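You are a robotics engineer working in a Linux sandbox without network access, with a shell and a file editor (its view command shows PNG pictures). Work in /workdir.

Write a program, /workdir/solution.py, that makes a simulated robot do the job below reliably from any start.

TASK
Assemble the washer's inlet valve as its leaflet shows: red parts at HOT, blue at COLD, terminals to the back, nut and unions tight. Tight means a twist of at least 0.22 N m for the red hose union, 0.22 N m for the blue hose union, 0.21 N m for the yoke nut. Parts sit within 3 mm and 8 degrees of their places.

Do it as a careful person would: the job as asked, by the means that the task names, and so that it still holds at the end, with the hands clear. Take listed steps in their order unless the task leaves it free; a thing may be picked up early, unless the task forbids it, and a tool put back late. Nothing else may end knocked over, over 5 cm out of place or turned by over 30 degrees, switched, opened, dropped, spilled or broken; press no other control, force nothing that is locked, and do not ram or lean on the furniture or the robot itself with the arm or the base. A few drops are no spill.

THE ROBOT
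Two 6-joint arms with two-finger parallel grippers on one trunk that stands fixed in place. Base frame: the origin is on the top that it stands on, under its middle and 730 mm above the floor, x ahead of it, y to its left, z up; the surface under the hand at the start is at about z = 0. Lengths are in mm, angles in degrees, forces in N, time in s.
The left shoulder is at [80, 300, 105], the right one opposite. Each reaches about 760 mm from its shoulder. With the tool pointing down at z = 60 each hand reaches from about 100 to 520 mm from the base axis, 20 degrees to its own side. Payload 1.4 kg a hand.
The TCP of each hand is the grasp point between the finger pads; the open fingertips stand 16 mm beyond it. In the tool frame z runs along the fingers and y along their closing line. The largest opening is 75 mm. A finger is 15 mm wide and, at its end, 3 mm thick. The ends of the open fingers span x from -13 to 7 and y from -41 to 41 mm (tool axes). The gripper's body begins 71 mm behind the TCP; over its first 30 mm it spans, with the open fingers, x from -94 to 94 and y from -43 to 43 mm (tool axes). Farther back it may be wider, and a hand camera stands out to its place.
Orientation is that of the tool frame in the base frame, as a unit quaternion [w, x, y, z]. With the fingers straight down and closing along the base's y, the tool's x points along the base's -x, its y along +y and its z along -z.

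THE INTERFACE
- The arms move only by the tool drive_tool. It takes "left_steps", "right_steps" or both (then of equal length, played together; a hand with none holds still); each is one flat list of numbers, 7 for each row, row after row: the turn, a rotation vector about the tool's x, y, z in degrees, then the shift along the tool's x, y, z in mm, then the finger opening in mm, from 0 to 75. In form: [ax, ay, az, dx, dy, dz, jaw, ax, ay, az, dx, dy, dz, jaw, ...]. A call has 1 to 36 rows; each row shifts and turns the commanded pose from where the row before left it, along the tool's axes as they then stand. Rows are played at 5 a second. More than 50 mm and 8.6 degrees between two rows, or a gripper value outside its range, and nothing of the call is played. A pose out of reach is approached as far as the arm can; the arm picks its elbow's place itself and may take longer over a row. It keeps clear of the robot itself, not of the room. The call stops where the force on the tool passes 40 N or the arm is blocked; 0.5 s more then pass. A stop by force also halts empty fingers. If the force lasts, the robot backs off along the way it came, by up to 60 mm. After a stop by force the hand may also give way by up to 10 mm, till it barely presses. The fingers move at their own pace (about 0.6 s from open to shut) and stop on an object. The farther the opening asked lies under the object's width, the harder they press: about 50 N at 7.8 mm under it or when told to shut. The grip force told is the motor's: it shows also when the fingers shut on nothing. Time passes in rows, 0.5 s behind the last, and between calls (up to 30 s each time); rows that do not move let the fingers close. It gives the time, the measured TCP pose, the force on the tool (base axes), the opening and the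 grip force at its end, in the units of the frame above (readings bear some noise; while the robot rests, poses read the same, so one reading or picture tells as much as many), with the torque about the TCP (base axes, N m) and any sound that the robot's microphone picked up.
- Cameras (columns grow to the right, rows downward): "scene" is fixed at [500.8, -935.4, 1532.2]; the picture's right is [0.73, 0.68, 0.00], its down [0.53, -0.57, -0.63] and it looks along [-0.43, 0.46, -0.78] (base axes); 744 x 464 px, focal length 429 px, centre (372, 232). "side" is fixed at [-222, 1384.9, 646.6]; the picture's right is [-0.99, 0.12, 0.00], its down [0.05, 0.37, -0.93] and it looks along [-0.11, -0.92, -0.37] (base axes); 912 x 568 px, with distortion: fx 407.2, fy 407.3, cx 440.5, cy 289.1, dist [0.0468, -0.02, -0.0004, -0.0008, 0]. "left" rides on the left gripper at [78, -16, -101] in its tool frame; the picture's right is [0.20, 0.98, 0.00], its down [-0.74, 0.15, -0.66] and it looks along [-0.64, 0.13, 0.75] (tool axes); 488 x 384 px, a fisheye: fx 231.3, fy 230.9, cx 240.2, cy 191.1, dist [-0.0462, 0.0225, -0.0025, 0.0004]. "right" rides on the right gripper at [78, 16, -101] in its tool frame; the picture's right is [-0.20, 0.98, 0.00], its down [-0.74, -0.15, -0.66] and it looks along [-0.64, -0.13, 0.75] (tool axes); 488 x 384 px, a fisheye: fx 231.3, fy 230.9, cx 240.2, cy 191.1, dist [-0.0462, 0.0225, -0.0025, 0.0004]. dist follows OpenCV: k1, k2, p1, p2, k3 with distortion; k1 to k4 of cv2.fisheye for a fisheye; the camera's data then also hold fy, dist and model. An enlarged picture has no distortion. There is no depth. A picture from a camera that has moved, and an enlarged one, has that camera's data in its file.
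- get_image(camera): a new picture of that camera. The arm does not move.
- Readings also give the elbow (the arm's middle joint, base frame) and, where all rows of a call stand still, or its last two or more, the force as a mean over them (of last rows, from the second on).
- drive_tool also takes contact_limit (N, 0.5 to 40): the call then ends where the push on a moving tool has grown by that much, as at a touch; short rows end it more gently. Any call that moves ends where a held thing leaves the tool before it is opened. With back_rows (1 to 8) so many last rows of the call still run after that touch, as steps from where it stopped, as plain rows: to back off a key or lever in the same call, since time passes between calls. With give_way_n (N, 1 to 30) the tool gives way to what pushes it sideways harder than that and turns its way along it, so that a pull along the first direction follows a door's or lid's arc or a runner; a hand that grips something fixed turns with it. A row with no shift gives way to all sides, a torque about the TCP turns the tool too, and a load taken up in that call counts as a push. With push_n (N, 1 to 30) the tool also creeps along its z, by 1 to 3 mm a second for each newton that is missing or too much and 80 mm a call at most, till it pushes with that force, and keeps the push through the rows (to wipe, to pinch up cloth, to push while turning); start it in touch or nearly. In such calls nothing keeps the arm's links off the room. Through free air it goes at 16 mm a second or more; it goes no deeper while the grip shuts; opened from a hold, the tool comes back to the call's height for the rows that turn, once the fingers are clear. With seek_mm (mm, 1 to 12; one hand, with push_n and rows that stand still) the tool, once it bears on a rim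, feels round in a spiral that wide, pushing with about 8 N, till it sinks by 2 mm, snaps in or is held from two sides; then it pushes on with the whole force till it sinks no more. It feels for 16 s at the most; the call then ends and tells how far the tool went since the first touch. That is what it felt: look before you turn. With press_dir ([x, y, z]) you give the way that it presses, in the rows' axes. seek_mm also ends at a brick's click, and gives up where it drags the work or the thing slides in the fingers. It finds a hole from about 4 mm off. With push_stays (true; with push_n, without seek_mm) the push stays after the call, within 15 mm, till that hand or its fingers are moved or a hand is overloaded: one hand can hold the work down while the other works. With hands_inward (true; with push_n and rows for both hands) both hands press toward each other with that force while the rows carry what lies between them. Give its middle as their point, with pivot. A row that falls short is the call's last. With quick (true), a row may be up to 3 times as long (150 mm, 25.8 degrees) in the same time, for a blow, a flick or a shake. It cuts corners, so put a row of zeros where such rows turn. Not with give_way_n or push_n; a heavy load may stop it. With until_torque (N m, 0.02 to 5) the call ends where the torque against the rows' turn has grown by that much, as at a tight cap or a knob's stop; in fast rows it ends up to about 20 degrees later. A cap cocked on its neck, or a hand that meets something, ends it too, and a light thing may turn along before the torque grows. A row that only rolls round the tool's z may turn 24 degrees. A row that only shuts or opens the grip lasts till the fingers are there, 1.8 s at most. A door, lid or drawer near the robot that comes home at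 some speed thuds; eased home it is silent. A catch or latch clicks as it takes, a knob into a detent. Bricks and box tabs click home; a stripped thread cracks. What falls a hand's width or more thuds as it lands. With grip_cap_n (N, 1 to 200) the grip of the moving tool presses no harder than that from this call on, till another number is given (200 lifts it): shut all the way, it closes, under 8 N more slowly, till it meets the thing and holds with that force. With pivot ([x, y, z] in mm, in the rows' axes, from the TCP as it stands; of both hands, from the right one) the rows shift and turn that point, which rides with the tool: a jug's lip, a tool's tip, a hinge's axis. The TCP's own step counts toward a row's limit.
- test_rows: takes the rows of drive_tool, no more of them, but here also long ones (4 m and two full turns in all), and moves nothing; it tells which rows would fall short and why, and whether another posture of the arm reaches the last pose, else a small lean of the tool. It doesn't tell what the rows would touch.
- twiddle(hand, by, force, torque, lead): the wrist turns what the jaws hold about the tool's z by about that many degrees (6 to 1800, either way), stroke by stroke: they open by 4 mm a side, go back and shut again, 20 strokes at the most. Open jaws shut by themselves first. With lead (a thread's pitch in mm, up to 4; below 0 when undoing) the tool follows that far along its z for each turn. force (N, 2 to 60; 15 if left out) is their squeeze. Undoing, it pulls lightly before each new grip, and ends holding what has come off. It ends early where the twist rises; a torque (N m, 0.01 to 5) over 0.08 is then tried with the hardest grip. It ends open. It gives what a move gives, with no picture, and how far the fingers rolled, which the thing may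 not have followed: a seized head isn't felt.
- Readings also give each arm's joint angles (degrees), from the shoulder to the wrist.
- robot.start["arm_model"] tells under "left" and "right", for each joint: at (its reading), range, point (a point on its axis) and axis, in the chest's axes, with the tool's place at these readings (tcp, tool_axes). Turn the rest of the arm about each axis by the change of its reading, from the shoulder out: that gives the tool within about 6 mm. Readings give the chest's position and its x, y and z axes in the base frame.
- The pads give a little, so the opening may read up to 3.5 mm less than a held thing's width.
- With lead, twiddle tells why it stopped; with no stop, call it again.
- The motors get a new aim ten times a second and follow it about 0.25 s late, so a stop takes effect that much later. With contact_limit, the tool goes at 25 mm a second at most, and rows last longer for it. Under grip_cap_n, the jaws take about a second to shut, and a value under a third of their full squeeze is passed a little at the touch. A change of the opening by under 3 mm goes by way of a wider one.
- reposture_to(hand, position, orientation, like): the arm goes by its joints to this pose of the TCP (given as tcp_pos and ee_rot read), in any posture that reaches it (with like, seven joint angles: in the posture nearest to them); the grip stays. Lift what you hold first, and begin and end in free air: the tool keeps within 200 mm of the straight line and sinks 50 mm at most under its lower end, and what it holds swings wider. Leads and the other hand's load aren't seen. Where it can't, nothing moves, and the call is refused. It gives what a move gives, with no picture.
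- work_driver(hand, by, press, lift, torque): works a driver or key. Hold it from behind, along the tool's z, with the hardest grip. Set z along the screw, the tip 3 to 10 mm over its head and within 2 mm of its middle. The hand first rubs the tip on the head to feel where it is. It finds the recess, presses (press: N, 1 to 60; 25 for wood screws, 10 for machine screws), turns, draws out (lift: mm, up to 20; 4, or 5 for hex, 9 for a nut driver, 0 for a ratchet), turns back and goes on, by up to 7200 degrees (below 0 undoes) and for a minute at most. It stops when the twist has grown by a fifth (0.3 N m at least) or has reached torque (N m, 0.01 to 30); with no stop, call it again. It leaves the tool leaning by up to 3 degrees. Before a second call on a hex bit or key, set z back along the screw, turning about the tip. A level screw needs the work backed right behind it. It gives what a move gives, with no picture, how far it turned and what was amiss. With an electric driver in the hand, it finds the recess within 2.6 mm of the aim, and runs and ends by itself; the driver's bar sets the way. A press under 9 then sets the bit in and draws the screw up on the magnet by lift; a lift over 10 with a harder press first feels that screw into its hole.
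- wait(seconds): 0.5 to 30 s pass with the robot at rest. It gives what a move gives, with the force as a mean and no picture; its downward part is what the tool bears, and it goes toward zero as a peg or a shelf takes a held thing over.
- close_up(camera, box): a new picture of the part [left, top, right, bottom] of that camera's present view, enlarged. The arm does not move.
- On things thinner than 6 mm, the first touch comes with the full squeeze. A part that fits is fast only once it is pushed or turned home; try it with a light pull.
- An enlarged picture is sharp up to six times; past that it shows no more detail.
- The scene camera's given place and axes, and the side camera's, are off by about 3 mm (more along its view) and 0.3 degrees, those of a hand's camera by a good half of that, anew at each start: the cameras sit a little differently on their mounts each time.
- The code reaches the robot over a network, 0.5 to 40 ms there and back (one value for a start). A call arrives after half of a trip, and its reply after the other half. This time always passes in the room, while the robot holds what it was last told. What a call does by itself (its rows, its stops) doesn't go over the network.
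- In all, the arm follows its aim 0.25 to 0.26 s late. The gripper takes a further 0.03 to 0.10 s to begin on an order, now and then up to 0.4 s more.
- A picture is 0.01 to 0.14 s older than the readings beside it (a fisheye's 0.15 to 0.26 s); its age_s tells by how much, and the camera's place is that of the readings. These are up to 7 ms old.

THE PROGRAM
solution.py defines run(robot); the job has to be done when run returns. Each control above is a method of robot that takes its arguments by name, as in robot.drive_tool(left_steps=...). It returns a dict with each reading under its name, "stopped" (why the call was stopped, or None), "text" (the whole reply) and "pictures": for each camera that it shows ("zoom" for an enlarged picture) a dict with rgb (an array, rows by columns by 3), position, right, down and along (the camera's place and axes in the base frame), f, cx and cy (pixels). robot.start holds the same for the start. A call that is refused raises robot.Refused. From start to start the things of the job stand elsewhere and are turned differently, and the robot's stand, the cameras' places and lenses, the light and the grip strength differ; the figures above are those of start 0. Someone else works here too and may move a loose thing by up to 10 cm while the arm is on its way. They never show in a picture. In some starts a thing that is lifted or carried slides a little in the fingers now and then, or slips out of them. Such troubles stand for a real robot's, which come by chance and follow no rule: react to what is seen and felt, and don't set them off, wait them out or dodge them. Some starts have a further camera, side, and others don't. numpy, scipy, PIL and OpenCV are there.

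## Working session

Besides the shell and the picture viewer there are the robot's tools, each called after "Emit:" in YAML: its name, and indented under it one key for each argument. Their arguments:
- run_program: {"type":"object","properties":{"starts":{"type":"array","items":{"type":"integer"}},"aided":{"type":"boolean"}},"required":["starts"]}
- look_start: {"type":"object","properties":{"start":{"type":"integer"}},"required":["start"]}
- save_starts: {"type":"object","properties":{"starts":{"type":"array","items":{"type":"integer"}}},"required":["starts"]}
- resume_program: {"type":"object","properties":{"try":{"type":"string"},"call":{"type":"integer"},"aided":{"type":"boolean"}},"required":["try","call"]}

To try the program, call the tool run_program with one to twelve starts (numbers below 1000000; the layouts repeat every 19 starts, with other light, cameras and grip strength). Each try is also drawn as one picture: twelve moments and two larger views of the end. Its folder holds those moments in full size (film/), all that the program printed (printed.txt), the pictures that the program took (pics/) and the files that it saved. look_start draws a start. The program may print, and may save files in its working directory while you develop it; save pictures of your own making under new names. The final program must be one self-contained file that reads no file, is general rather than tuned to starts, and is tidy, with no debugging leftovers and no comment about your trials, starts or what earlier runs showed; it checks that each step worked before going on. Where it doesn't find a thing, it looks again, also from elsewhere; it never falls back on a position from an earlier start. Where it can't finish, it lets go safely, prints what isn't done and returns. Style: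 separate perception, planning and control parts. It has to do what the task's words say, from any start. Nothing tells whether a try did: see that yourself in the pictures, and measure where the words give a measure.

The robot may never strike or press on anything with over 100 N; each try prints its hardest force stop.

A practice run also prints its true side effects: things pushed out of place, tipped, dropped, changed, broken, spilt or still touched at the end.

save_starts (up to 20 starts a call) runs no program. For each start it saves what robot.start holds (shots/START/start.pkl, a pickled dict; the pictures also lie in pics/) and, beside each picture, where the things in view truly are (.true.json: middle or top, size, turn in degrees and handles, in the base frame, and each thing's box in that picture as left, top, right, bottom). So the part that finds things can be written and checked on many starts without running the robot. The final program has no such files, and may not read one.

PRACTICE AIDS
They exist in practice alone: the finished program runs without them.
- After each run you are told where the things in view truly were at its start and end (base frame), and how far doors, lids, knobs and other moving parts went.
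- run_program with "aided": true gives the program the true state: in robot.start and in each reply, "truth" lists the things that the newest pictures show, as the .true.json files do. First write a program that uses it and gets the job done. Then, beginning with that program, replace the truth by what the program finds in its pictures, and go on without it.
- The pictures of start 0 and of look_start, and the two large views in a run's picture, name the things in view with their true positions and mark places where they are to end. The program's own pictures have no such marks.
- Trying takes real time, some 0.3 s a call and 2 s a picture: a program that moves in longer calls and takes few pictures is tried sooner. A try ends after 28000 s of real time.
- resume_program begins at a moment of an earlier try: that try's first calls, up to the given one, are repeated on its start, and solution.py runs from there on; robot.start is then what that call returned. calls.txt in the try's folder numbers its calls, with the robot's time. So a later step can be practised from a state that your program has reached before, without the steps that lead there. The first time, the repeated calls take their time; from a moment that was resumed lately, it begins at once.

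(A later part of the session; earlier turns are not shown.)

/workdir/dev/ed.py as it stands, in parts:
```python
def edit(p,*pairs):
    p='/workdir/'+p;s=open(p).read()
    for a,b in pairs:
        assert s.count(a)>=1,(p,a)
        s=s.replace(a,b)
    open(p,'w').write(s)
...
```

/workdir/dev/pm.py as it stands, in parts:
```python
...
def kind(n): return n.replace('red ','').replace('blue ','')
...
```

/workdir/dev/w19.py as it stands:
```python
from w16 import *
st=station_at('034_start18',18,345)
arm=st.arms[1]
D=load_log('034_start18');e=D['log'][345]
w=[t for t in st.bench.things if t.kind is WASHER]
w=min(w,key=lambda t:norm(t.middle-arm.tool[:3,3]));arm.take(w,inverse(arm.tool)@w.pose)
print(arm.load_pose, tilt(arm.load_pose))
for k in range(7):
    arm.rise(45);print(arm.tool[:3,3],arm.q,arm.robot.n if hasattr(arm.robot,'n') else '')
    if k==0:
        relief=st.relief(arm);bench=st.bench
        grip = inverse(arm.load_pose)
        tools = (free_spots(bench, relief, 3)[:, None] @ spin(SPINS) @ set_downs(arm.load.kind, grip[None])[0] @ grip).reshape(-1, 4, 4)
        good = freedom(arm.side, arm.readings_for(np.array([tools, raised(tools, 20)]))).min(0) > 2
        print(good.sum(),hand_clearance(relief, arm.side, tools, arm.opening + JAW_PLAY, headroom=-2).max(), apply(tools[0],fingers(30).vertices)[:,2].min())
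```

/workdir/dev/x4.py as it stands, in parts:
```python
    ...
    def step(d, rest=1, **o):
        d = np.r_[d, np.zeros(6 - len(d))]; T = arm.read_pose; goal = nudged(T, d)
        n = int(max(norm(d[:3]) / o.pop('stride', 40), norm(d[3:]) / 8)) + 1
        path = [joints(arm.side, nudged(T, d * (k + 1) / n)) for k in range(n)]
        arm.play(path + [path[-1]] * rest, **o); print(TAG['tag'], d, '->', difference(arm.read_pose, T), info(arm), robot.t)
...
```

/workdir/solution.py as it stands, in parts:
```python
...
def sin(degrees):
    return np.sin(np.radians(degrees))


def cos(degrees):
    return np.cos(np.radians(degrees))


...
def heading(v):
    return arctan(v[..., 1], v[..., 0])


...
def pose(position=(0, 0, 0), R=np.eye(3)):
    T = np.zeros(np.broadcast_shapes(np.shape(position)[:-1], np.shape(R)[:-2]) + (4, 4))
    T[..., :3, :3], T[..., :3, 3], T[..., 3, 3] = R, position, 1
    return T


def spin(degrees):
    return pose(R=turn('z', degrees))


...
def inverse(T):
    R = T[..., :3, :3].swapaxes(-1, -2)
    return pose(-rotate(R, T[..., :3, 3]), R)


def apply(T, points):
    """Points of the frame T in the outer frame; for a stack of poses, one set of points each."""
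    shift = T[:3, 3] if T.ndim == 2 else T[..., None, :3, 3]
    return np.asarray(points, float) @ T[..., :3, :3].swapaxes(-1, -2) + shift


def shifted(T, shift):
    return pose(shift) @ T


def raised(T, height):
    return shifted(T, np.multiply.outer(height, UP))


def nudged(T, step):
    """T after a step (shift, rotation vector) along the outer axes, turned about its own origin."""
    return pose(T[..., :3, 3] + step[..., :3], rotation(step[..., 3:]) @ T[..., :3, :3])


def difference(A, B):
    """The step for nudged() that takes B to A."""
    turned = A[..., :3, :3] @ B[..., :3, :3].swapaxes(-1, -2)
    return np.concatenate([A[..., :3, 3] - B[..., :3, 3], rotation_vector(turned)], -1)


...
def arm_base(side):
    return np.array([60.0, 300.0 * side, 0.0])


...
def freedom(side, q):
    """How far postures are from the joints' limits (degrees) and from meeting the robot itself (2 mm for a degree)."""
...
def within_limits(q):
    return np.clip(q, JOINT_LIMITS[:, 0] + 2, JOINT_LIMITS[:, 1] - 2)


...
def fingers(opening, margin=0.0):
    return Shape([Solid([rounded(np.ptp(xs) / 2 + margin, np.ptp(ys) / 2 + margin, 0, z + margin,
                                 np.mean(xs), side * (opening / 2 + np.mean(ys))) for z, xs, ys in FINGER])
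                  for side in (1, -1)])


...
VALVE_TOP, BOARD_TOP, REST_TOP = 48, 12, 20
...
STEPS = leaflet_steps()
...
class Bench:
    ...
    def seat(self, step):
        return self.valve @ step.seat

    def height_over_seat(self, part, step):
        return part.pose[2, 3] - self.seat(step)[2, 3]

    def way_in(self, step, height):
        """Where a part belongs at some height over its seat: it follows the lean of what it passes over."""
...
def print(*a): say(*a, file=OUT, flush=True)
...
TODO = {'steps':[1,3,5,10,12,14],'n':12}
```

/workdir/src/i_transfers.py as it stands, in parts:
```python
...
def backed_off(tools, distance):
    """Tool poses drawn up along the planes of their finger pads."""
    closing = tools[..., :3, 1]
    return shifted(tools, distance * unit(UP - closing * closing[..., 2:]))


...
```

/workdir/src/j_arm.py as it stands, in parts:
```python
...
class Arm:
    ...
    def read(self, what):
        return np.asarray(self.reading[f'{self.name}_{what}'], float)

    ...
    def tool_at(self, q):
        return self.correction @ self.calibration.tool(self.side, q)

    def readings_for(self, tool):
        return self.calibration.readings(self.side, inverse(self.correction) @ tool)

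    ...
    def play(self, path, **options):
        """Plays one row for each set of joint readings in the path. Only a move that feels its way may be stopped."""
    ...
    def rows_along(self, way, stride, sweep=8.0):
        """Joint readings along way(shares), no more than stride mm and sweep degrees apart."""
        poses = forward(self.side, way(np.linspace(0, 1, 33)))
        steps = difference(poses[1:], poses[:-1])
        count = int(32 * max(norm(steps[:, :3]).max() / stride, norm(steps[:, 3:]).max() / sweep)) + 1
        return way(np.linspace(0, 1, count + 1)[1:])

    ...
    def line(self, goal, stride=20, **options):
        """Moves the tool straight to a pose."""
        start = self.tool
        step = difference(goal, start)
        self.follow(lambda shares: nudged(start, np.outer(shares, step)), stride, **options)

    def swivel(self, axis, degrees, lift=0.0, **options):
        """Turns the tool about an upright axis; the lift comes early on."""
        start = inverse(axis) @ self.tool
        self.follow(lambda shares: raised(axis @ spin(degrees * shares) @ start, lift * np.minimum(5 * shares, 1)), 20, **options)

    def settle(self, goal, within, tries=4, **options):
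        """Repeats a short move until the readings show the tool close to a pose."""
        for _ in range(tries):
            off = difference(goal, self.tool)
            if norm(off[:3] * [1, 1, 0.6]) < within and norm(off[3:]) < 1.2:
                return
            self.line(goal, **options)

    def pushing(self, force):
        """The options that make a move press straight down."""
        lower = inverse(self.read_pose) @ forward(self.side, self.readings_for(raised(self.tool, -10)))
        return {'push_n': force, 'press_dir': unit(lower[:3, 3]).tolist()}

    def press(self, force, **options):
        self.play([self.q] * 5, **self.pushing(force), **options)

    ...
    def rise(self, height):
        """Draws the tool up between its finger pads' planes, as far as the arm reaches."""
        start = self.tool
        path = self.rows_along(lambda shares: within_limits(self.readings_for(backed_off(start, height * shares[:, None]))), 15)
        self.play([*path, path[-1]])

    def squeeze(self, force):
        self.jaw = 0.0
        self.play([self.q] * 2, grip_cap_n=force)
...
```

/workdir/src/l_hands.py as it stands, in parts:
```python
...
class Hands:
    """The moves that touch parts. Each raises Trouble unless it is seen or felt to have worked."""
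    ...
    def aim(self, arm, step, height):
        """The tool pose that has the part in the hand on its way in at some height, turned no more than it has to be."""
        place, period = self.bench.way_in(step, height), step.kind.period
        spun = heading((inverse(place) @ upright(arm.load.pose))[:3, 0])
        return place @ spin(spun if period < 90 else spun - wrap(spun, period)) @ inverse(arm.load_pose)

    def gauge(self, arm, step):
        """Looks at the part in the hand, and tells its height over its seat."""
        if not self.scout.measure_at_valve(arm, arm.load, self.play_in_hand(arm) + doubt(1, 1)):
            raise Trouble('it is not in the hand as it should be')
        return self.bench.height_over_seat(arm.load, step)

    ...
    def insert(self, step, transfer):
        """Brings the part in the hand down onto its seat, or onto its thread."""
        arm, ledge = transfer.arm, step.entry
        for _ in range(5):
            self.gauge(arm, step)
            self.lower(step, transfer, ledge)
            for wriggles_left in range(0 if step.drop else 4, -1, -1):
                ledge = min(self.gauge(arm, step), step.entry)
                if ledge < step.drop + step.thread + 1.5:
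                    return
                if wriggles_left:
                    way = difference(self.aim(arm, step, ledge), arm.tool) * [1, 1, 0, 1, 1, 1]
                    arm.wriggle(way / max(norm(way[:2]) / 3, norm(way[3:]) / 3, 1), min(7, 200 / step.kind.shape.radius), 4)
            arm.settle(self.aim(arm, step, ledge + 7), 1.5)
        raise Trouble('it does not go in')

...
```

```bash
cd /workdir; n=$(grep -n "does not go in" runs/034_start2/out.txt | head -1 | cut -d: -f1); m=$(head -n $n runs/034_start2/out.txt | grep -n TRIAL | tail -1 | cut -d: -f1); sed -n "$m,$n p" runs/034_start2/out.txt | grep -v "anchor\|fit .* valve" | cut -c1-150 | head -120
```

```text
TRIAL guide 1 8.0[-2.2 -1.7] 0.4[ 0.3 -0.8]
    fit insert plunger guide [218, 217] 0.78 [ 0.02  0.02 -0.11 -0.    0.15 -0.01]
    gauge 4.2 [ 0.66 -0.53] 0.4
     line insert [ 0.15 -0.68 -0.43  0.2  -0.14  0.23] F [-5.7 -2.  -1.6] M [ 0.03 -0.04 -0.04] w 21.6 ff 31.2
     line insert [ 0.66  0.15  1.03  0.05  0.08 -0.03] F [-2.8 -2.1 -1.1] M [-0.04 -0.03 -0.02] w 21.6 ff 31.6
     line insert [-1.68 -0.99 -2.46 -0.4   0.71  0.04] F [2.3 2.6 0.7] M [-0.05  0.01  0.  ] w 21.6 ff 31.5
     line insert [-0.45  1.04 -0.3  -0.23  0.15  0.14] F [2.9 2.1 1. ] M [0.   0.   0.03] w 21.6 ff 31.1
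     line insert [-0.6  -0.02  9.24  0.52 -0.69 -0.1 ] F [ 0.6  1.  13.2] M [-0.09  0.08 -0.01] w 21.6 ff 31.8
     press  [ 0.51 -0.19  0.3 ] F [-0.8  0.3 10.6] M [-0.05  0.04 -0.02] w 21.6 ff 32.0
    fit insert plunger guide [220, 219] 0.77 [-0.05 -0.01  0.04 -0.01  0.   -0.  ]
    gauge 8.1 [0.26 0.75] 1.1
     wriggle [ 0.23 -0.34  0.   -0.68  0.82 -0.  ] [2.6  0.97 0.68] F [2.2 1.6 8.6] M [-0.09  0.06 -0.04] w 21.6 ff 31.8
    fit insert plunger guide [222, 221] 0.78 [ 0.02  0.01 -0.05 -0.    0.06  0.13]
    gauge 8.2 [2.78 1.95] 0.8
     wriggle [-2.39 -1.72  0.   -0.38  0.66 -0.  ] [ 0.74 -0.67 -0.33] F [3.3 2.3 8.5] M [-0.05  0.04 -0.07] w 21.6 ff 31.3
    fit insert plunger guide [224, 223] 0.77 [-0.03 -0.01 -0.03 -0.    0.11  0.04]
    gauge 8.1 [3.41 1.39] 0.5
     wriggle [-2.74 -1.23  0.    0.01  0.41 -0.  ] [-0.92  0.07 -0.17] F [1.7 1.3 8.6] M [-0.09  0.04 -0.02] w 21.6 ff 31.6
    fit insert plunger guide [226, 225] 0.77 [-0.05 -0.01  0.02 -0.04  0.01  0.03]
    gauge 8.1 [2.82 1.2 ] 0.8
     wriggle [-2.4  -1.04  0.   -0.27  0.72 -0.  ] [-1.5   0.9   0.27] F [2.3 1.8 8.4] M [-0.01 -0.03 -0.03] w 21.6 ff 32.0
    fit insert plunger guide [228, 227] 0.79 [-0.04 -0.01 -0.01  0.03  0.05 -0.13]
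    gauge 8.1 [2.44 1.08] 0.6
     line insert [-2.54 -2.49 -5.94 -0.36  0.93  0.48] F [-2.9 -2.8 -0.4] M [ 0.   -0.06 -0.05] w 21.6 ff 31.5
     line insert [-3.06 -1.84 -1.33 -0.79  1.46  0.52] F [-4.8 -3.8 -1.3] M [ 0.01 -0.04 -0.02] w 21.6 ff 31.6
     line insert [-2.72 -0.74 -2.68 -0.37  0.24 -0.02] F [3.9 3.4 1.1] M [-0.03  0.05  0.04] w 21.6 ff 31.7
     line insert [ 1.1   0.78  2.93  0.39 -0.23  0.01] F [-4.5 -2.6 -1.2] M [-0.01  0.    0.  ] w 21.6 ff 31.6
    fit insert plunger guide [230, 229] 0.75 [ 0.01  0.01  0.04  0.01 -0.05 -0.09]
    gauge 17.2 [-0.64  1.78] 0.4
     line insert [-0.99  0.32  0.54  0.07  0.05 -0.06] F [3.5 1.7 1.4] M [0.01 0.05 0.  ] w 21.6 ff 31.6
     line insert [-0.05 -0.52  0.03  0.08  0.16 -0.11] F [0.4 0.8 0.4] M [-0.03 -0.01 -0.01] w 21.6 ff 31.7
     line insert [ 0.08 -0.97 -0.26  0.1   0.17 -0.11] F [1.7 1.  1.7] M [-0.02  0.   -0.01] w 21.6 ff 31.3
     line insert [ 1.24  0.85  0.03 -0.23  0.01  0.04] F [-2.9 -2.  -0.4] M [0.01 0.05 0.01] w 21.6 ff 31.4
      [441] stopped: touch
     line insert [ 0.99  0.26 10.98  0.4  -1.08 -0.02] F [-5.1 -2.8 -1.2] M [ 0.01 -0.05 -0.02] w 21.6 ff 31.2
     press  [-0.11 -0.01 -0.47] F [-2.1 -0.6  3.9] M [-0.03  0.05  0.03] w 21.6 ff 31.6
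    fit insert plunger guide [232, 231] 0.79 [-0.61 -0.1   0.05 -0.18  1.05 -0.07]
    gauge 8.2 [ 1.97 -0.16] 0.4
     wriggle [-1.84  0.38  0.   -0.37  0.22 -0.  ] [ 1.26  0.35 -0.45] F [ 0.7 -0.3  7.8] M [-0.06  0.06 -0.05] w 21.6 ff 31.9
    fit insert plunger guide [234, 233] 0.78 [-0.01  0.01 -0.01  0.   -0.02  0.25]
    gauge 8.2 [3.42 0.86] 1.2
     wriggle [-2.73 -0.88  0.    0.05  1.15 -0.  ] [-0.89  1.79  0.05] F [3.5 2.6 7.6] M [-0.08  0.03  0.01] w 21.6 ff 31.6
    fit insert plunger guide [236, 235] 0.77 [-0.04 -0.02 -0.02 -0.01  0.09  0.14]
    gauge 8.1 [3.33 1.59] 0.7
     wriggle [-2.72 -1.26  0.   -0.32  0.53 -0.  ] [-0.38 -0.63 -0.3 ] F [2.8 2.2 9.3] M [-0.08  0.02 -0.03] w 21.6 ff 31.3
    fit insert plunger guide [238, 237] 0.78 [-0.02 -0.02 -0.02 -0.04  0.04  0.15]
    gauge 8.1 [2.37 1.99] 0.6
     wriggle [-2.08 -1.74  0.   -0.43  0.49 -0.  ] [-0.39  0.   -0.22] F [ 3.5  2.9 10.1] M [-0.05 -0.07 -0.06] w 21.6 ff 31.3
    fit insert plunger guide [240, 239] 0.77 [-0.05 -0.01  0.01 -0.01  0.01  0.02]
    gauge 8.1 [1.45 2.29] 0.5
     line insert [-3.47 -1.71 -5.34 -0.68  0.89  0.05] F [-0.6 -0.5  0.2] M [ 0.05 -0.11 -0.03] w 21.6 ff 31.3
     line insert [-4.67 -1.93 -1.5  -0.46  1.5   0.24] F [-3.6 -2.5 -2.2] M [-0.01 -0.05 -0.04] w 21.6 ff 31.7
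     line insert [-3.11 -1.12 -2.6  -0.28  0.83  0.37] F [ 0.4  0.9 -0.1] M [0.02 0.04 0.04] w 21.6 ff 31.2
     line insert [ 0.79  0.34  1.74  0.28 -0.02 -0.01] F [2.5 2.8 1.5] M [-0.01  0.01  0.  ] w 21.6 ff 31.3
    fit insert plunger guide [242, 241] 0.76 [-0.11 -0.01  0.09  0.02 -0.06  0.37]
    gauge 15.0 [-0.77  1.25] 0.4
     line insert [-0.37 -0.23 -1.76 -0.03  0.14 -0.07] F [3.7 2.8 0.9] M [0.01 0.03 0.01] w 21.6 ff 31.1
     line insert [ 0.31  0.56  1.15 -0.01  0.01  0.01] F [-0.9 -0.8 -0.7] M [ 0.01  0.03 -0.02] w 21.6 ff 31.2
     line insert [ 0.05 -0.41 -0.56 -0.03  0.14 -0.01] F [1.2 2.9 1.3] M [-0.01  0.05  0.02] w 21.6 ff 31.5
     line insert [-0.01  0.09 -0.11 -0.3  -0.48  0.04] F [6.2 3.8 1.1] M [-0.01  0.09  0.04] w 21.6 ff 31.3
     line insert [ 0.53 -1.61  8.87  0.24 -0.77 -0.12] F [ 1.1  0.5 12.6] M [-0.05  0.14 -0.01] w 21.6 ff 31.8
     press  [0.09 0.7  0.  ] F [ 0.4  0.9 10.4] M [-0.04  0.13 -0.01] w 21.6 ff 31.1
    fit insert plunger guide [244, 243] 0.78 [-0.   -0.01 -0.03 -0.04  0.12  0.08]
    gauge 8.1 [ 2.17 -1.28] 1.0
     wriggle [-1.64  1.45  0.   -0.29  0.91 -0.  ] [1.18 2.58 0.75] F [ 1.4  1.5 10.3] M [-0.03  0.04 -0.06] w 21.6 ff 32.0
    fit insert plunger guide [246, 245] 0.78 [ 0.04  0.01 -0.04  0.01  0.03  0.07]
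    gauge 8.1 [3.79 0.09] 0.6
     wriggle [-3.   -0.03  0.   -0.08  0.54 -0.  ] [0.09 0.3  0.12] F [2.4 2.8 7.8] M [-0.1   0.03 -0.08] w 21.6 ff 31.7
    fit insert plunger guide [248, 247] 0.81 [-0.03 -0.01 -0.04 -0.02  0.12  0.08]
    gauge 8.1 [3.69 0.91] 0.6
     wriggle [-2.91 -0.73  0.   -0.11  0.54 -0.  ] [-0.8   0.48 -0.4 ] F [2.  0.3 8.6] M [-0.09  0.02 -0.02] w 21.6 ff 31.3
    fit insert plunger guide [250, 249] 0.8 [-0.02 -0.01 -0.01 -0.01 -0.   -0.06]
    gauge 8.2 [3.12 1.65] 0.9
     wriggle [-2.67 -1.37  0.   -0.46  0.73 -0.  ] [-1.11  0.59 -0.03] F [2.  0.4 8.7] M [-0.01 -0.02 -0.01] w 21.6 ff 31.7
    fit insert plunger guide [252, 251] 0.78 [-0.02 -0.    0.02  0.   -0.04  0.04]
    gauge 8.1 [2.39 1.91] 0.7
     line insert [-1.64 -0.74 -4.47 -0.27  1.09  0.01] F [-4.4 -3.8 -1. ] M [ 0.03 -0.08 -0.02] w 21.6 ff 31.4
     line insert [-4.42 -2.26 -3.73 -0.48  1.4   0.22] F [-0.6 -0.8 -1.1] M [ 0.04 -0.09 -0.02] w 21.6 ff 31.3
     line insert [-3.71 -1.05 -0.64 -0.16  0.75  0.26] F [-0.4 -0.4 -1.1] M [0.   0.03 0.04] w 21.6 ff 31.0
     line insert [-0.07  0.41  0.46 -0.14 -0.06  0.12] F [-2.  -2.  -2.1] M [0.04 0.01 0.02] w 21.6 ff 31.2
    fit insert plunger guide [254, 253] 0.76 [ 0.02 -0.01  0.04 -0.03 -0.18 -0.24]
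    gauge 13.9 [-0.59 -0.56] 0.2
     line insert [ 1.47  0.51  2.11  0.05 -0.33 -0.06] F [-3.5 -2.  -0.9] M [ 0.01  0.04 -0.04] w 21.6 ff 31.4
     line insert [-0.48 -0.16 -0.76 -0.26  0.11  0.06] F [-0.8 -0.7 -0.7] M [-0.03 -0.02  0.03] w 21.6 ff 31.1
     line insert [-0.66 -0.92 -1.73 -0.11  0.01 -0.09] F [4.9 3.5 2.1] M [-0.01  0.01  0.04] w 21.6 ff 31.3
     line insert [ 0.49  0.76  1.3   0.23 -0.19  0.19] F [-2.2 -2.1 -0.1] M [-0.02  0.03 -0.01] w 21.6 ff 31.5
      [493] stopped: touch
     line insert [ 0.7  -1.   10.6   0.35 -0.74 -0.23] F [-1.8 -1.5  0.5] M [-0.04  0.    0.02] w 21.6 ff 32.1
     press  [ 0.2  -0.41 -0.28] F [-0.9 -1.1  5.6] M [-0.09  0.08 -0.03] w 21.6 ff 31.5
    fit insert plunger guide [256, 255] 0.78 [ 0.01  0.01 -0.03  0.01  0.09  0.09]
    gauge 8.2 [0.59 0.89] 1.0
     wriggle [-0.1  -0.51  0.   -0.63  0.83 -0.  ] [ 2.41  0.55 -0.4 ] F [2.6 2.4 9.8] M [-0.09  0.08 -0.07] w 21.6 ff 31.4
    fit insert plunger guide [258, 257] 0.8 [ 0.01 -0.01 -0.05 -0.01  0.05  0.02]
    gauge 8.1 [3.21 1.53] 0.9
     wriggle [-2.67 -1.36  0.   -0.26  0.85 -0.  ] [ 0.33 -0.38 -0.23] F [2.3 2.8 9.5] M [-0.06  0.01 -0.02] w 21.6 ff 31.7
    fit insert plunger guide [260, 259] 0.8 [-0.1  -0.01  0.05 -0.01 -0.01  0.1 ]
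    gauge 8.1 [3.59 0.88] 0.8
     wriggle [-2.91 -0.74  0.   -0.13  0.7  -0.  ] [-0.89  0.39 -0.31] F [ 2.9  1.4 10.4] M [-0.07  0.03 -0.04] w 21.6 ff 32.1
    fit insert plunger guide [262, 261] 0.79 [-0.    0.   -0.01  0.01  0.01  0.06]
    gauge 8.1 [3.36 0.61] 0.8
     wriggle [-2.97 -0.39  0.   -0.37  0.67 -0.  ] [-1.78  0.4   0.14] F [3.4 2.5 8.7] M [ 0.   -0.01  0.  ] w 21.6 ff 31.4
    fit insert plunger guide [264, 263] 0.79 [ 0.01 -0.01 -0.05 -0.02  0.09  0.14]
    gauge 8.0 [1.64 0.55] 0.4
     line insert [-4.46 -1.6  -5.49 -0.42  1.47  0.62] F [-4.6 -3.1 -0.6] M [ 0.03 -0.09 -0.05] w 21.6 ff 31.3
     line insert [-4.3  -1.55 -2.58 -0.78  1.2   0.29] F [5.6 3.8 1.4] M [-0.03  0.06  0.  ] w 21.6 ff 31.1
     line insert [-1.64 -1.44 -0.76 -0.26  0.56 -0.08] F [6.  3.9 0.7] M [-0.02  0.06 -0.03] w 21.6 ff 31.5
     line insert [-0.01  0.39  0.31 -0.07 -0.   -0.05] F [-0.5 -0.8 -1.7] M [0.   0.   0.04] w 21.6 ff 31.7
    fit insert plunger guide [266, 265] 0.77 [-0.08 -0.02  0.08 -0.02 -0.08  0.11]
    gauge 13.6 [-1.33 -0.23] 0.4
     line insert [ 0.69  0.58 -0.55  0.25 -0.01 -0.04] F [-1.2 -2.1 -1.3] M [0.08 0.03 0.01] w 21.6 ff 31.7
     line insert [-0.28 -0.69 -0.56  0.13  0.09 -0.02] F [4.8 3.  1.3] M [-0.02  0.05  0.03] w 21.6 ff 30.8
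     line insert [ 0.08 -0.19  1.66 -0.04 -0.27 -0.05] F [-1.6 -0.6 -0.9] M [0.   0.02 0.01] w 21.6 ff 31.3
     line insert [-0.15 -0.08  8.77 -0.1  -0.86  0.09] F [ 0.3 -0.4 13.9] M [-0.06  0.16  0.02] w 21.6 ff 31.5
     press  [0.59 0.41 0.1 ] F [-2.  -0.7  9.5] M [-0.09  0.12 -0.03] w 21.6 ff 31.7
    fit insert plunger guide [268, 267] 0.79 [-0.15 -0.   -0.    0.01  0.27  0.14]
    gauge 8.2 [1.78 0.19] 0.9
     wriggle [-1.28 -0.17  0.   -0.04  0.85 -0.  ] [2.95 0.03 0.38] F [0.4 0.2 8.5] M [-0.06  0.04 -0.06] w 21.6 ff 31.1
    fit insert plunger guide [270, 269] 0.8 [ 0.03 -0.01 -0.08 -0.02  0.14 -0.06]
    gauge 8.1 [3.79 1.35] 0.5
     wriggle [-2.8  -1.08  0.    0.01  0.38 -0.  ] [-0.83  0.79  0.21] F [2.6 1.6 8.3] M [-0.05  0.   -0.05] w 21.6 ff 31.2
```

```bash
cd /workdir/dev; export OMP_NUM_THREADS=1 OPENBLAS_NUM_THREADS=1; python - <<'E'
from ed import *
edit('src/j_arm.py',("""        path = self.rows_along(lambda shares: within_limits(self.readings_for(backed_off(start, height * shares[:, None]))), 15)
        self.play([*path, path[-1]])
""","""        path = self.rows_along(lambda shares: within_limits(self.readings_for(backed_off(start, height * shares[:, None]))), 15)
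        path = np.vstack([self.q, path])
        top = np.argmax(self.tool_at(path)[:, 2, 3])
        self.play([*path[1:top + 1], path[top]])
"""))
edit('src/i_transfers.py',("""    good = freedom(arm.side, arm.readings_for(np.array([tools, raised(tools, 20)]))).min(0) > 2
""","""    tools = raised(tools, np.maximum(BOARD_TOP + 0.5 - apply(tools, fingers(arm.opening).vertices)[..., 2].min(1), 0))
    good = freedom(arm.side, arm.readings_for(np.array([tools, raised(tools, 20)]))).min(0) > 2
"""))
edit('src/l_hands.py',("""                if ledge < step.drop + step.thread + 1.5:""","""                if ledge < ((step.entry + step.drop) / 2 if step.drop else step.thread + 1.5):"""),
("""            arm.rise(45)
            tool = plan""","""            arm.rise(np.clip(160 - arm.tool[2, 3], 0, 45))
            tool = plan"""))
E
sed -i 's/        grip = inverse(arm.load_pose)/        print(plan_set_down(arm,bench,relief));grip = inverse(arm.load_pose)/' w19.py; python w19.py
cat > x11.py <<'E'

def wriggle2(arm, step, twist, period, rows, **options):
    k, axis = np.arange(1, rows + 1), pose(arm.load.pose[:3, 3])
    twists = axis @ spin(twist * sin(360 * k / period)) @ inverse(axis)
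    path = arm.readings_for(twists @ nudged(arm.tool, np.outer(np.minimum(1.3 * k / rows, 1), step)))
    arm.play([*path, path[-1]], **options)
VARIANTS = [dict(push=2, R=3, tw=7, per=4, rows=12), dict(push=1, R=4.5, tw=7, per=4, rows=12), dict(push=0, R=3, tw=10, per=8, rows=16), dict(push=2, R=3, tw=10, per=8, rows=16)]
def trials(hands, step, transfer):
    arm, part, bench = transfer.arm, transfer.arm.load, hands.bench
    gate = 14.5 if step.thread else 8.5
    rng = np.random.default_rng(1)
    def off(h): return difference(part.pose, bench.way_in(step, h))[:2]
    def height(): return bench.height_over_seat(part, step)
    hands.gauge(arm, step)
    for gap in (6, 4, 2.2, 0.8): arm.line(hands.aim(arm, step, step.entry + gap))
    arm.line(hands.aim(arm, step, gate + 5), stride=4, contact_limit=15)
    done = 0
    for trial in range(2 * TODO['n']):
        if done >= TODO['n']: break
        vi = done % len(VARIANTS); v = VARIANTS[vi]
        a = rng.uniform(0, 360); d = 1.7 * np.array([cos(a), sin(a), 0])
        arm.settle(hands.aim(arm, step, gate + 5), 1.5); V = bench.valve; hands.gauge(arm, step); arm.line(shifted(hands.aim(arm, step, gate + 1.5), d))
        if v['push']:
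            arm.line(shifted(hands.aim(arm, step, step.thread - 3), d), stride=3, contact_limit=12); arm.press(6)
        else:
            arm.line(shifted(hands.aim(arm, step, gate - 4.5), d), stride=3)
        h = hands.gauge(arm, step); out = [f'{h:.1f}{off(h).round(1)}']
        caught = h > step.thread + 2 if v['push'] else h > gate - 1.6
        if caught:
            done += 1
            a0 = heading(arm_base(arm.side) - part.middle)
            dz = 0
            for k in range(9):
                target = shifted(hands.aim(arm, step, h), v['R'] * np.array([cos(a0 + 144 * k), sin(a0 + 144 * k), 0]))
                way = difference(target, arm.tool) * [1, 1, 0, 1, 1, 1]; way[2] = dz
                wriggle2(arm, way, v['tw'], v['per'], v['rows'], **(arm.pushing(v['push']) if v['push'] else {}))
                dz = 0 if v['push'] else min(height() - h, 0) * (height() < h - 0.7); h = height(); out.append(f"{h:.1f}{off(h).round(1)}F{arm.read('contact_force')[2]:.0f}")
                if h < step.thread + 2: break
            h = hands.gauge(arm, step)
            print('TRIAL', step.kind.name[-5:], 'v%d' % vi, k + 1, 'ok' if h < step.thread + 1.5 else 'NO', f'{h:.1f}', 'drag', difference(bench.valve, V)[[0, 1, 5]].round(1), *out)
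        if step.thread: arm.swivel(bench.seat(step), 25)
        arm.line(raised(arm.tool, 8), stride=3)
        if step.thread: arm.swivel(bench.seat(step), -25)
_insert = Hands.insert
def insert(hands, step, transfer):
    if STEPS.index(step) in (4, 5, 14, 15) and step not in TRIED: TRIED.append(step); trials(hands, step, transfer)
    if STEPS.index(step) > 13: raise RuntimeError('done')
    _insert(hands, step, transfer)
TRIED = []
Hands.insert = insert
E
cd ..; cat dev/x6.py dev/x11.py > /tmp/x.py; ./mk.sh /tmp/x.py "{'steps':[1,3,5,10,12,14],'n':16}"; python -c "import ast;ast.parse(open('solution.py').read())"
```

```text
[[-0.   -0.97 -0.26  2.46]
 [-1.   -0.    0.02 -0.06]
 [-0.02  0.26 -0.97 14.86]
 [ 0.    0.    0.    1.  ]] 165.12468429379115
[384.44 -44.83 133.64] [38.45 27.66 67.22 67.74 -4.3  -6.65] 0
[[  -0.49   -0.87    0.11  259.57]
 [  -0.84    0.5     0.23 -118.47]
 [  -0.26    0.02   -0.97   29.58]
 [   0.      0.      0.      1.  ]]
30 -1.0 9.856715384474303
[385.06 -45.48 178.63] [38.19 30.6  52.14 79.9  -4.38 -6.9 ] 0
[414.12 -25.06 220.34] [37.97 38.22 30.   86.   -4.44 -7.11] 0
[414.12 -25.06 220.34] [37.97 38.22 30.   86.   -4.44 -7.11] 0
[414.12 -25.06 220.34] [37.97 38.22 30.   86.   -4.44 -7.11] 0
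[414.12 -25.06 220.34] [37.97 38.22 30.   86.   -4.44 -7.11] 0
[414.12 -25.06 220.34] [37.97 38.22 30.   86.   -4.44 -7.11] 0
2290 solution.py
```

Emit:
run_program:
  starts: [2,5,18,14]
  aided: true

```text
start 2: the program ran to its end; ended at 1074 s after 842 calls; force stops 0; side effects: none; picture: runs/035_start2/film.png
truly, at the start (base frame, mm): diaphragm middle [501.0, 227.0, 20.0], turned -56.0 degrees; plunger middle [441.0, 174.0, 26.0], turned 0.0 degrees; plunger guide middle [222.0, 223.0, 35.0], turned -136.0 degrees; red coil middle [185.0, 11.0, 17.0], turned -123.0 degrees; strainer middle [250.0, 349.0, 28.0], turned -170.0 degrees; hose washer middle [289.0, 210.0, 22.0], turned -90.0 degrees; diaphragm middle [377.0, -372.0, 20.0], turned -69.0 degrees; plunger middle [519.0, -195.0, 26.0], turned 110.0 degrees; plunger guide middle [294.0, -359.0, 35.0], turned -114.0 degrees; blue coil middle [469.0, 357.0, 29.0], turned -80.0 degrees; strainer middle [271.0, -122.0, 28.0], turned -62.0 degrees; hose washer middle [289.0, -170.0, 22.0], turned -90.0 degrees; coil yoke middle [279.0, 95.0, 22.0], turned -90.0 degrees; red hose union middle [235.0, -236.0, 35.0], turned -109.0 degrees; blue hose union middle [311.0, 264.0, 35.0], turned 127.0 degrees; yoke nut middle [204.0, -130.0, 13.0], turned 58.0 degrees
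truly, at the end (base frame, mm): diaphragm middle [501.0, 227.0, 20.0], turned -56.0 degrees; plunger middle [441.0, 174.0, 26.0], turned 0.0 degrees; plunger guide middle [222.0, 223.0, 35.0], turned -136.0 degrees; red coil middle [185.0, 11.0, 17.0], turned -123.0 degrees; strainer middle [389.0, 53.0, 64.0], turned 122.0 degrees; hose washer middle [389.0, 53.0, 72.0], turned -20.0 degrees; diaphragm middle [454.0, -27.0, 48.0], turned 80.0 degrees; plunger middle [454.0, -27.0, 62.0], turned 161.0 degrees; plunger guide middle [454.0, -27.0, 71.0], turned -87.0 degrees; blue coil middle [470.0, 357.0, 29.0], turned -80.0 degrees; strainer middle [271.0, -122.0, 28.0], turned -62.0 degrees; hose washer middle [289.0, -170.0, 22.0], turned -90.0 degrees; coil yoke middle [279.0, 95.0, 22.0], turned -90.0 degrees; red hose union middle [389.0, 53.0, 82.0], turned -37.0 degrees; blue hose union middle [311.0, 264.0, 35.0], turned 127.0 degrees; yoke nut middle [203.0, -130.0, 13.0], turned 57.0 degrees

start 5: the program ran to its end; ended at 955 s after 694 calls; force stops 0; side effects: none; picture: runs/035_start5/film.png
truly, at the start (base frame, mm): diaphragm middle [172.0, 203.0, 20.0], turned 45.0 degrees; plunger middle [312.0, 455.0, 26.0], turned 177.0 degrees; plunger guide middle [295.0, 287.0, 35.0], turned -127.0 degrees; red coil middle [521.0, -253.0, 17.0], turned 119.0 degrees; strainer middle [481.0, 439.0, 28.0], turned -52.0 degrees; hose washer middle [239.0, 260.0, 22.0], turned -90.0 degrees; diaphragm middle [141.0, -66.0, 8.0], turned -53.0 degrees; plunger middle [409.0, -207.0, 26.0], turned -38.0 degrees; plunger guide middle [396.0, -265.0, 35.0], turned -112.0 degrees; blue coil middle [262.0, 408.0, 29.0], turned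 -84.0 degrees; strainer middle [173.0, 100.0, 28.0], turned -62.0 degrees; coil yoke middle [229.0, 145.0, 22.0], turned -90.0 degrees; red hose union middle [192.0, -209.0, 35.0], turned -175.0 degrees; blue hose union middle [341.0, 395.0, 35.0], turned -61.0 degrees; yoke nut middle [244.0, 30.0, 21.0], turned -151.0 degrees; valve body middle [372.0, 70.0, 60.0], turned -90.0 degrees
truly, at the end (base frame, mm): diaphragm middle [172.0, 203.0, 20.0], turned 45.0 degrees; plunger middle [312.0, 455.0, 26.0], turned 177.0 degrees; plunger guide middle [295.0, 287.0, 35.0], turned -127.0 degrees; red coil middle [521.0, -253.0, 17.0], turned 119.0 degrees; strainer middle [329.0, 110.0, 64.0], turned -127.0 degrees; hose washer middle [329.0, 110.0, 72.0], turned 175.0 degrees; diaphragm middle [397.0, 31.0, 48.0], turned -31.0 degrees; plunger guide middle [397.0, 31.0, 71.0], turned -30.0 degrees; blue coil middle [263.0, 408.0, 29.0], turned -84.0 degrees; strainer middle [173.0, 100.0, 28.0], turned -62.0 degrees; coil yoke middle [229.0, 145.0, 22.0], turned -90.0 degrees; red hose union middle [330.0, 110.0, 82.0], turned -161.0 degrees; blue hose union middle [341.0, 395.0, 35.0], turned -61.0 degrees; yoke nut middle [244.0, 30.0, 21.0], turned -151.0 degrees; dryer ball middle [232.0, -561.0, 26.0], turned -176.0 degrees; dryer ball middle [310.0, -602.0, 26.0], turned -35.0 degrees

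start 18: the program ran to its end; ended at 1013 s after 736 calls; force stops 0; side effects: none; picture: runs/035_start18/film.png
truly, at the start (base frame, mm): diaphragm middle [235.0, 75.0, 20.0], turned 153.0 degrees; plunger middle [432.0, 262.0, 26.0], turned -62.0 degrees; plunger guide middle [406.0, 326.0, 35.0], turned -60.0 degrees; red coil middle [495.0, -400.0, 29.0], turned -72.0 degrees; strainer middle [519.0, 112.0, 28.0], turned -102.0 degrees; hose washer middle [289.0, 110.0, 22.0], turned -90.0 degrees; diaphragm middle [202.0, -357.0, 14.0], turned 78.0 degrees; plunger middle [490.0, -247.0, 26.0], turned 126.0 degrees; plunger guide middle [422.0, -363.0, 35.0], turned 105.0 degrees; blue coil middle [327.0, 299.0, 29.0], turned 175.0 degrees; strainer middle [312.0, -465.0, 28.0], turned -178.0 degrees; hose washer middle [289.0, -270.0, 22.0], turned -90.0 degrees; coil yoke middle [279.0, -5.0, 22.0], turned -90.0 degrees; red hose union middle [392.0, -435.0, 35.0], turned 80.0 degrees; blue hose union middle [335.0, 177.0, 35.0], turned 59.0 degrees; yoke nut middle [285.0, -181.0, 21.0], turned 93.0 degrees
truly, at the end (base frame, mm): diaphragm middle [235.0, 75.0, 20.0], turned 153.0 degrees; plunger middle [432.0, 262.0, 26.0], turned -62.0 degrees; plunger guide middle [406.0, 326.0, 35.0], turned -60.0 degrees; red coil middle [495.0, -400.0, 29.0], turned -72.0 degrees; strainer middle [389.0, -36.0, 64.0], turned -141.0 degrees; hose washer middle [389.0, -36.0, 72.0], turned -125.0 degrees; diaphragm middle [450.0, -120.0, 48.0], turned 148.0 degrees; plunger guide middle [450.0, -121.0, 71.0], turned 105.0 degrees; blue coil middle [328.0, 299.0, 29.0], turned 175.0 degrees; strainer middle [312.0, -465.0, 28.0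], turned -178.0 degrees; hose washer middle [289.0, -270.0, 22.0], turned -90.0 degrees; coil yoke middle [279.0, -5.0, 22.0], turned -90.0 degrees; red hose union middle [389.0, -35.0, 82.0], turned -163.0 degrees; blue hose union middle [335.0, 177.0, 35.0], turned 59.0 degrees; yoke nut middle [285.0, -181.0, 21.0], turned 93.0 degrees; dryer ball middle [282.0, -711.0, 26.0], turned -176.0 degrees

start 14: the program ran to its end; ended at 884 s after 665 calls; force stops 0; side effects: none; picture: runs/035_start14/film.png
truly, at the start (base frame, mm): diaphragm middle [236.0, 370.0, 20.0], turned -2.0 degrees; plunger middle [247.0, 284.0, 26.0], turned -22.0 degrees; plunger guide middle [565.0, 341.0, 23.0], turned -62.0 degrees; red coil middle [219.0, 11.0, 29.0], turned 85.0 degrees; strainer middle [473.0, 268.0, 28.0], turned 42.0 degrees; hose washer middle [289.0, 260.0, 22.0], turned -90.0 degrees; diaphragm middle [275.0, -27.0, 20.0], turned 94.0 degrees; plunger middle [402.0, -256.0, 26.0], turned 66.0 degrees; plunger guide middle [515.0, -214.0, 35.0], turned 77.0 degrees; blue coil middle [365.0, 407.0, 29.0], turned 54.0 degrees; strainer middle [498.0, -334.0, 28.0], turned 171.0 degrees; hose washer middle [289.0, -120.0, 22.0], turned -90.0 degrees; coil yoke middle [279.0, 145.0, 22.0], turned -90.0 degrees; red hose union middle [298.0, -175.0, 35.0], turned 39.0 degrees; blue hose union middle [193.0, 279.0, 28.0], turned -17.0 degrees; yoke nut middle [221.0, -74.0, 21.0], turned 85.0 degrees
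truly, at the end (base frame, mm): diaphragm middle [236.0, 370.0, 20.0], turned -2.0 degrees; plunger middle [247.0, 284.0, 26.0], turned -22.0 degrees; plunger guide middle [565.0, 341.0, 23.0], turned -62.0 degrees; red coil middle [219.0, 11.0, 29.0], turned 85.0 degrees; strainer middle [386.0, 113.0, 64.0], turned -2.0 degrees; hose washer middle [386.0, 112.0, 72.0], turned -60.0 degrees; diaphragm middle [448.0, 30.0, 48.0], turned 72.0 degrees; plunger middle [448.0, 30.0, 62.0], turned 108.0 degrees; plunger guide middle [448.0, 30.0, 71.0], turned 112.0 degrees; blue coil middle [365.0, 408.0, 29.0], turned 54.0 degrees; strainer middle [498.0, -334.0, 28.0], turned 171.0 degrees; coil yoke middle [279.0, 145.0, 22.0], turned -90.0 degrees; red hose union middle [385.0, 112.0, 82.0], turned 76.0 degrees; blue hose union middle [193.0, 279.0, 27.0], turned -16.0 degrees; yoke nut middle [221.0, -74.0, 21.0], turned 85.0 degrees; dryer ball middle [282.0, -561.0, 26.0], turned -176.0 degrees
```

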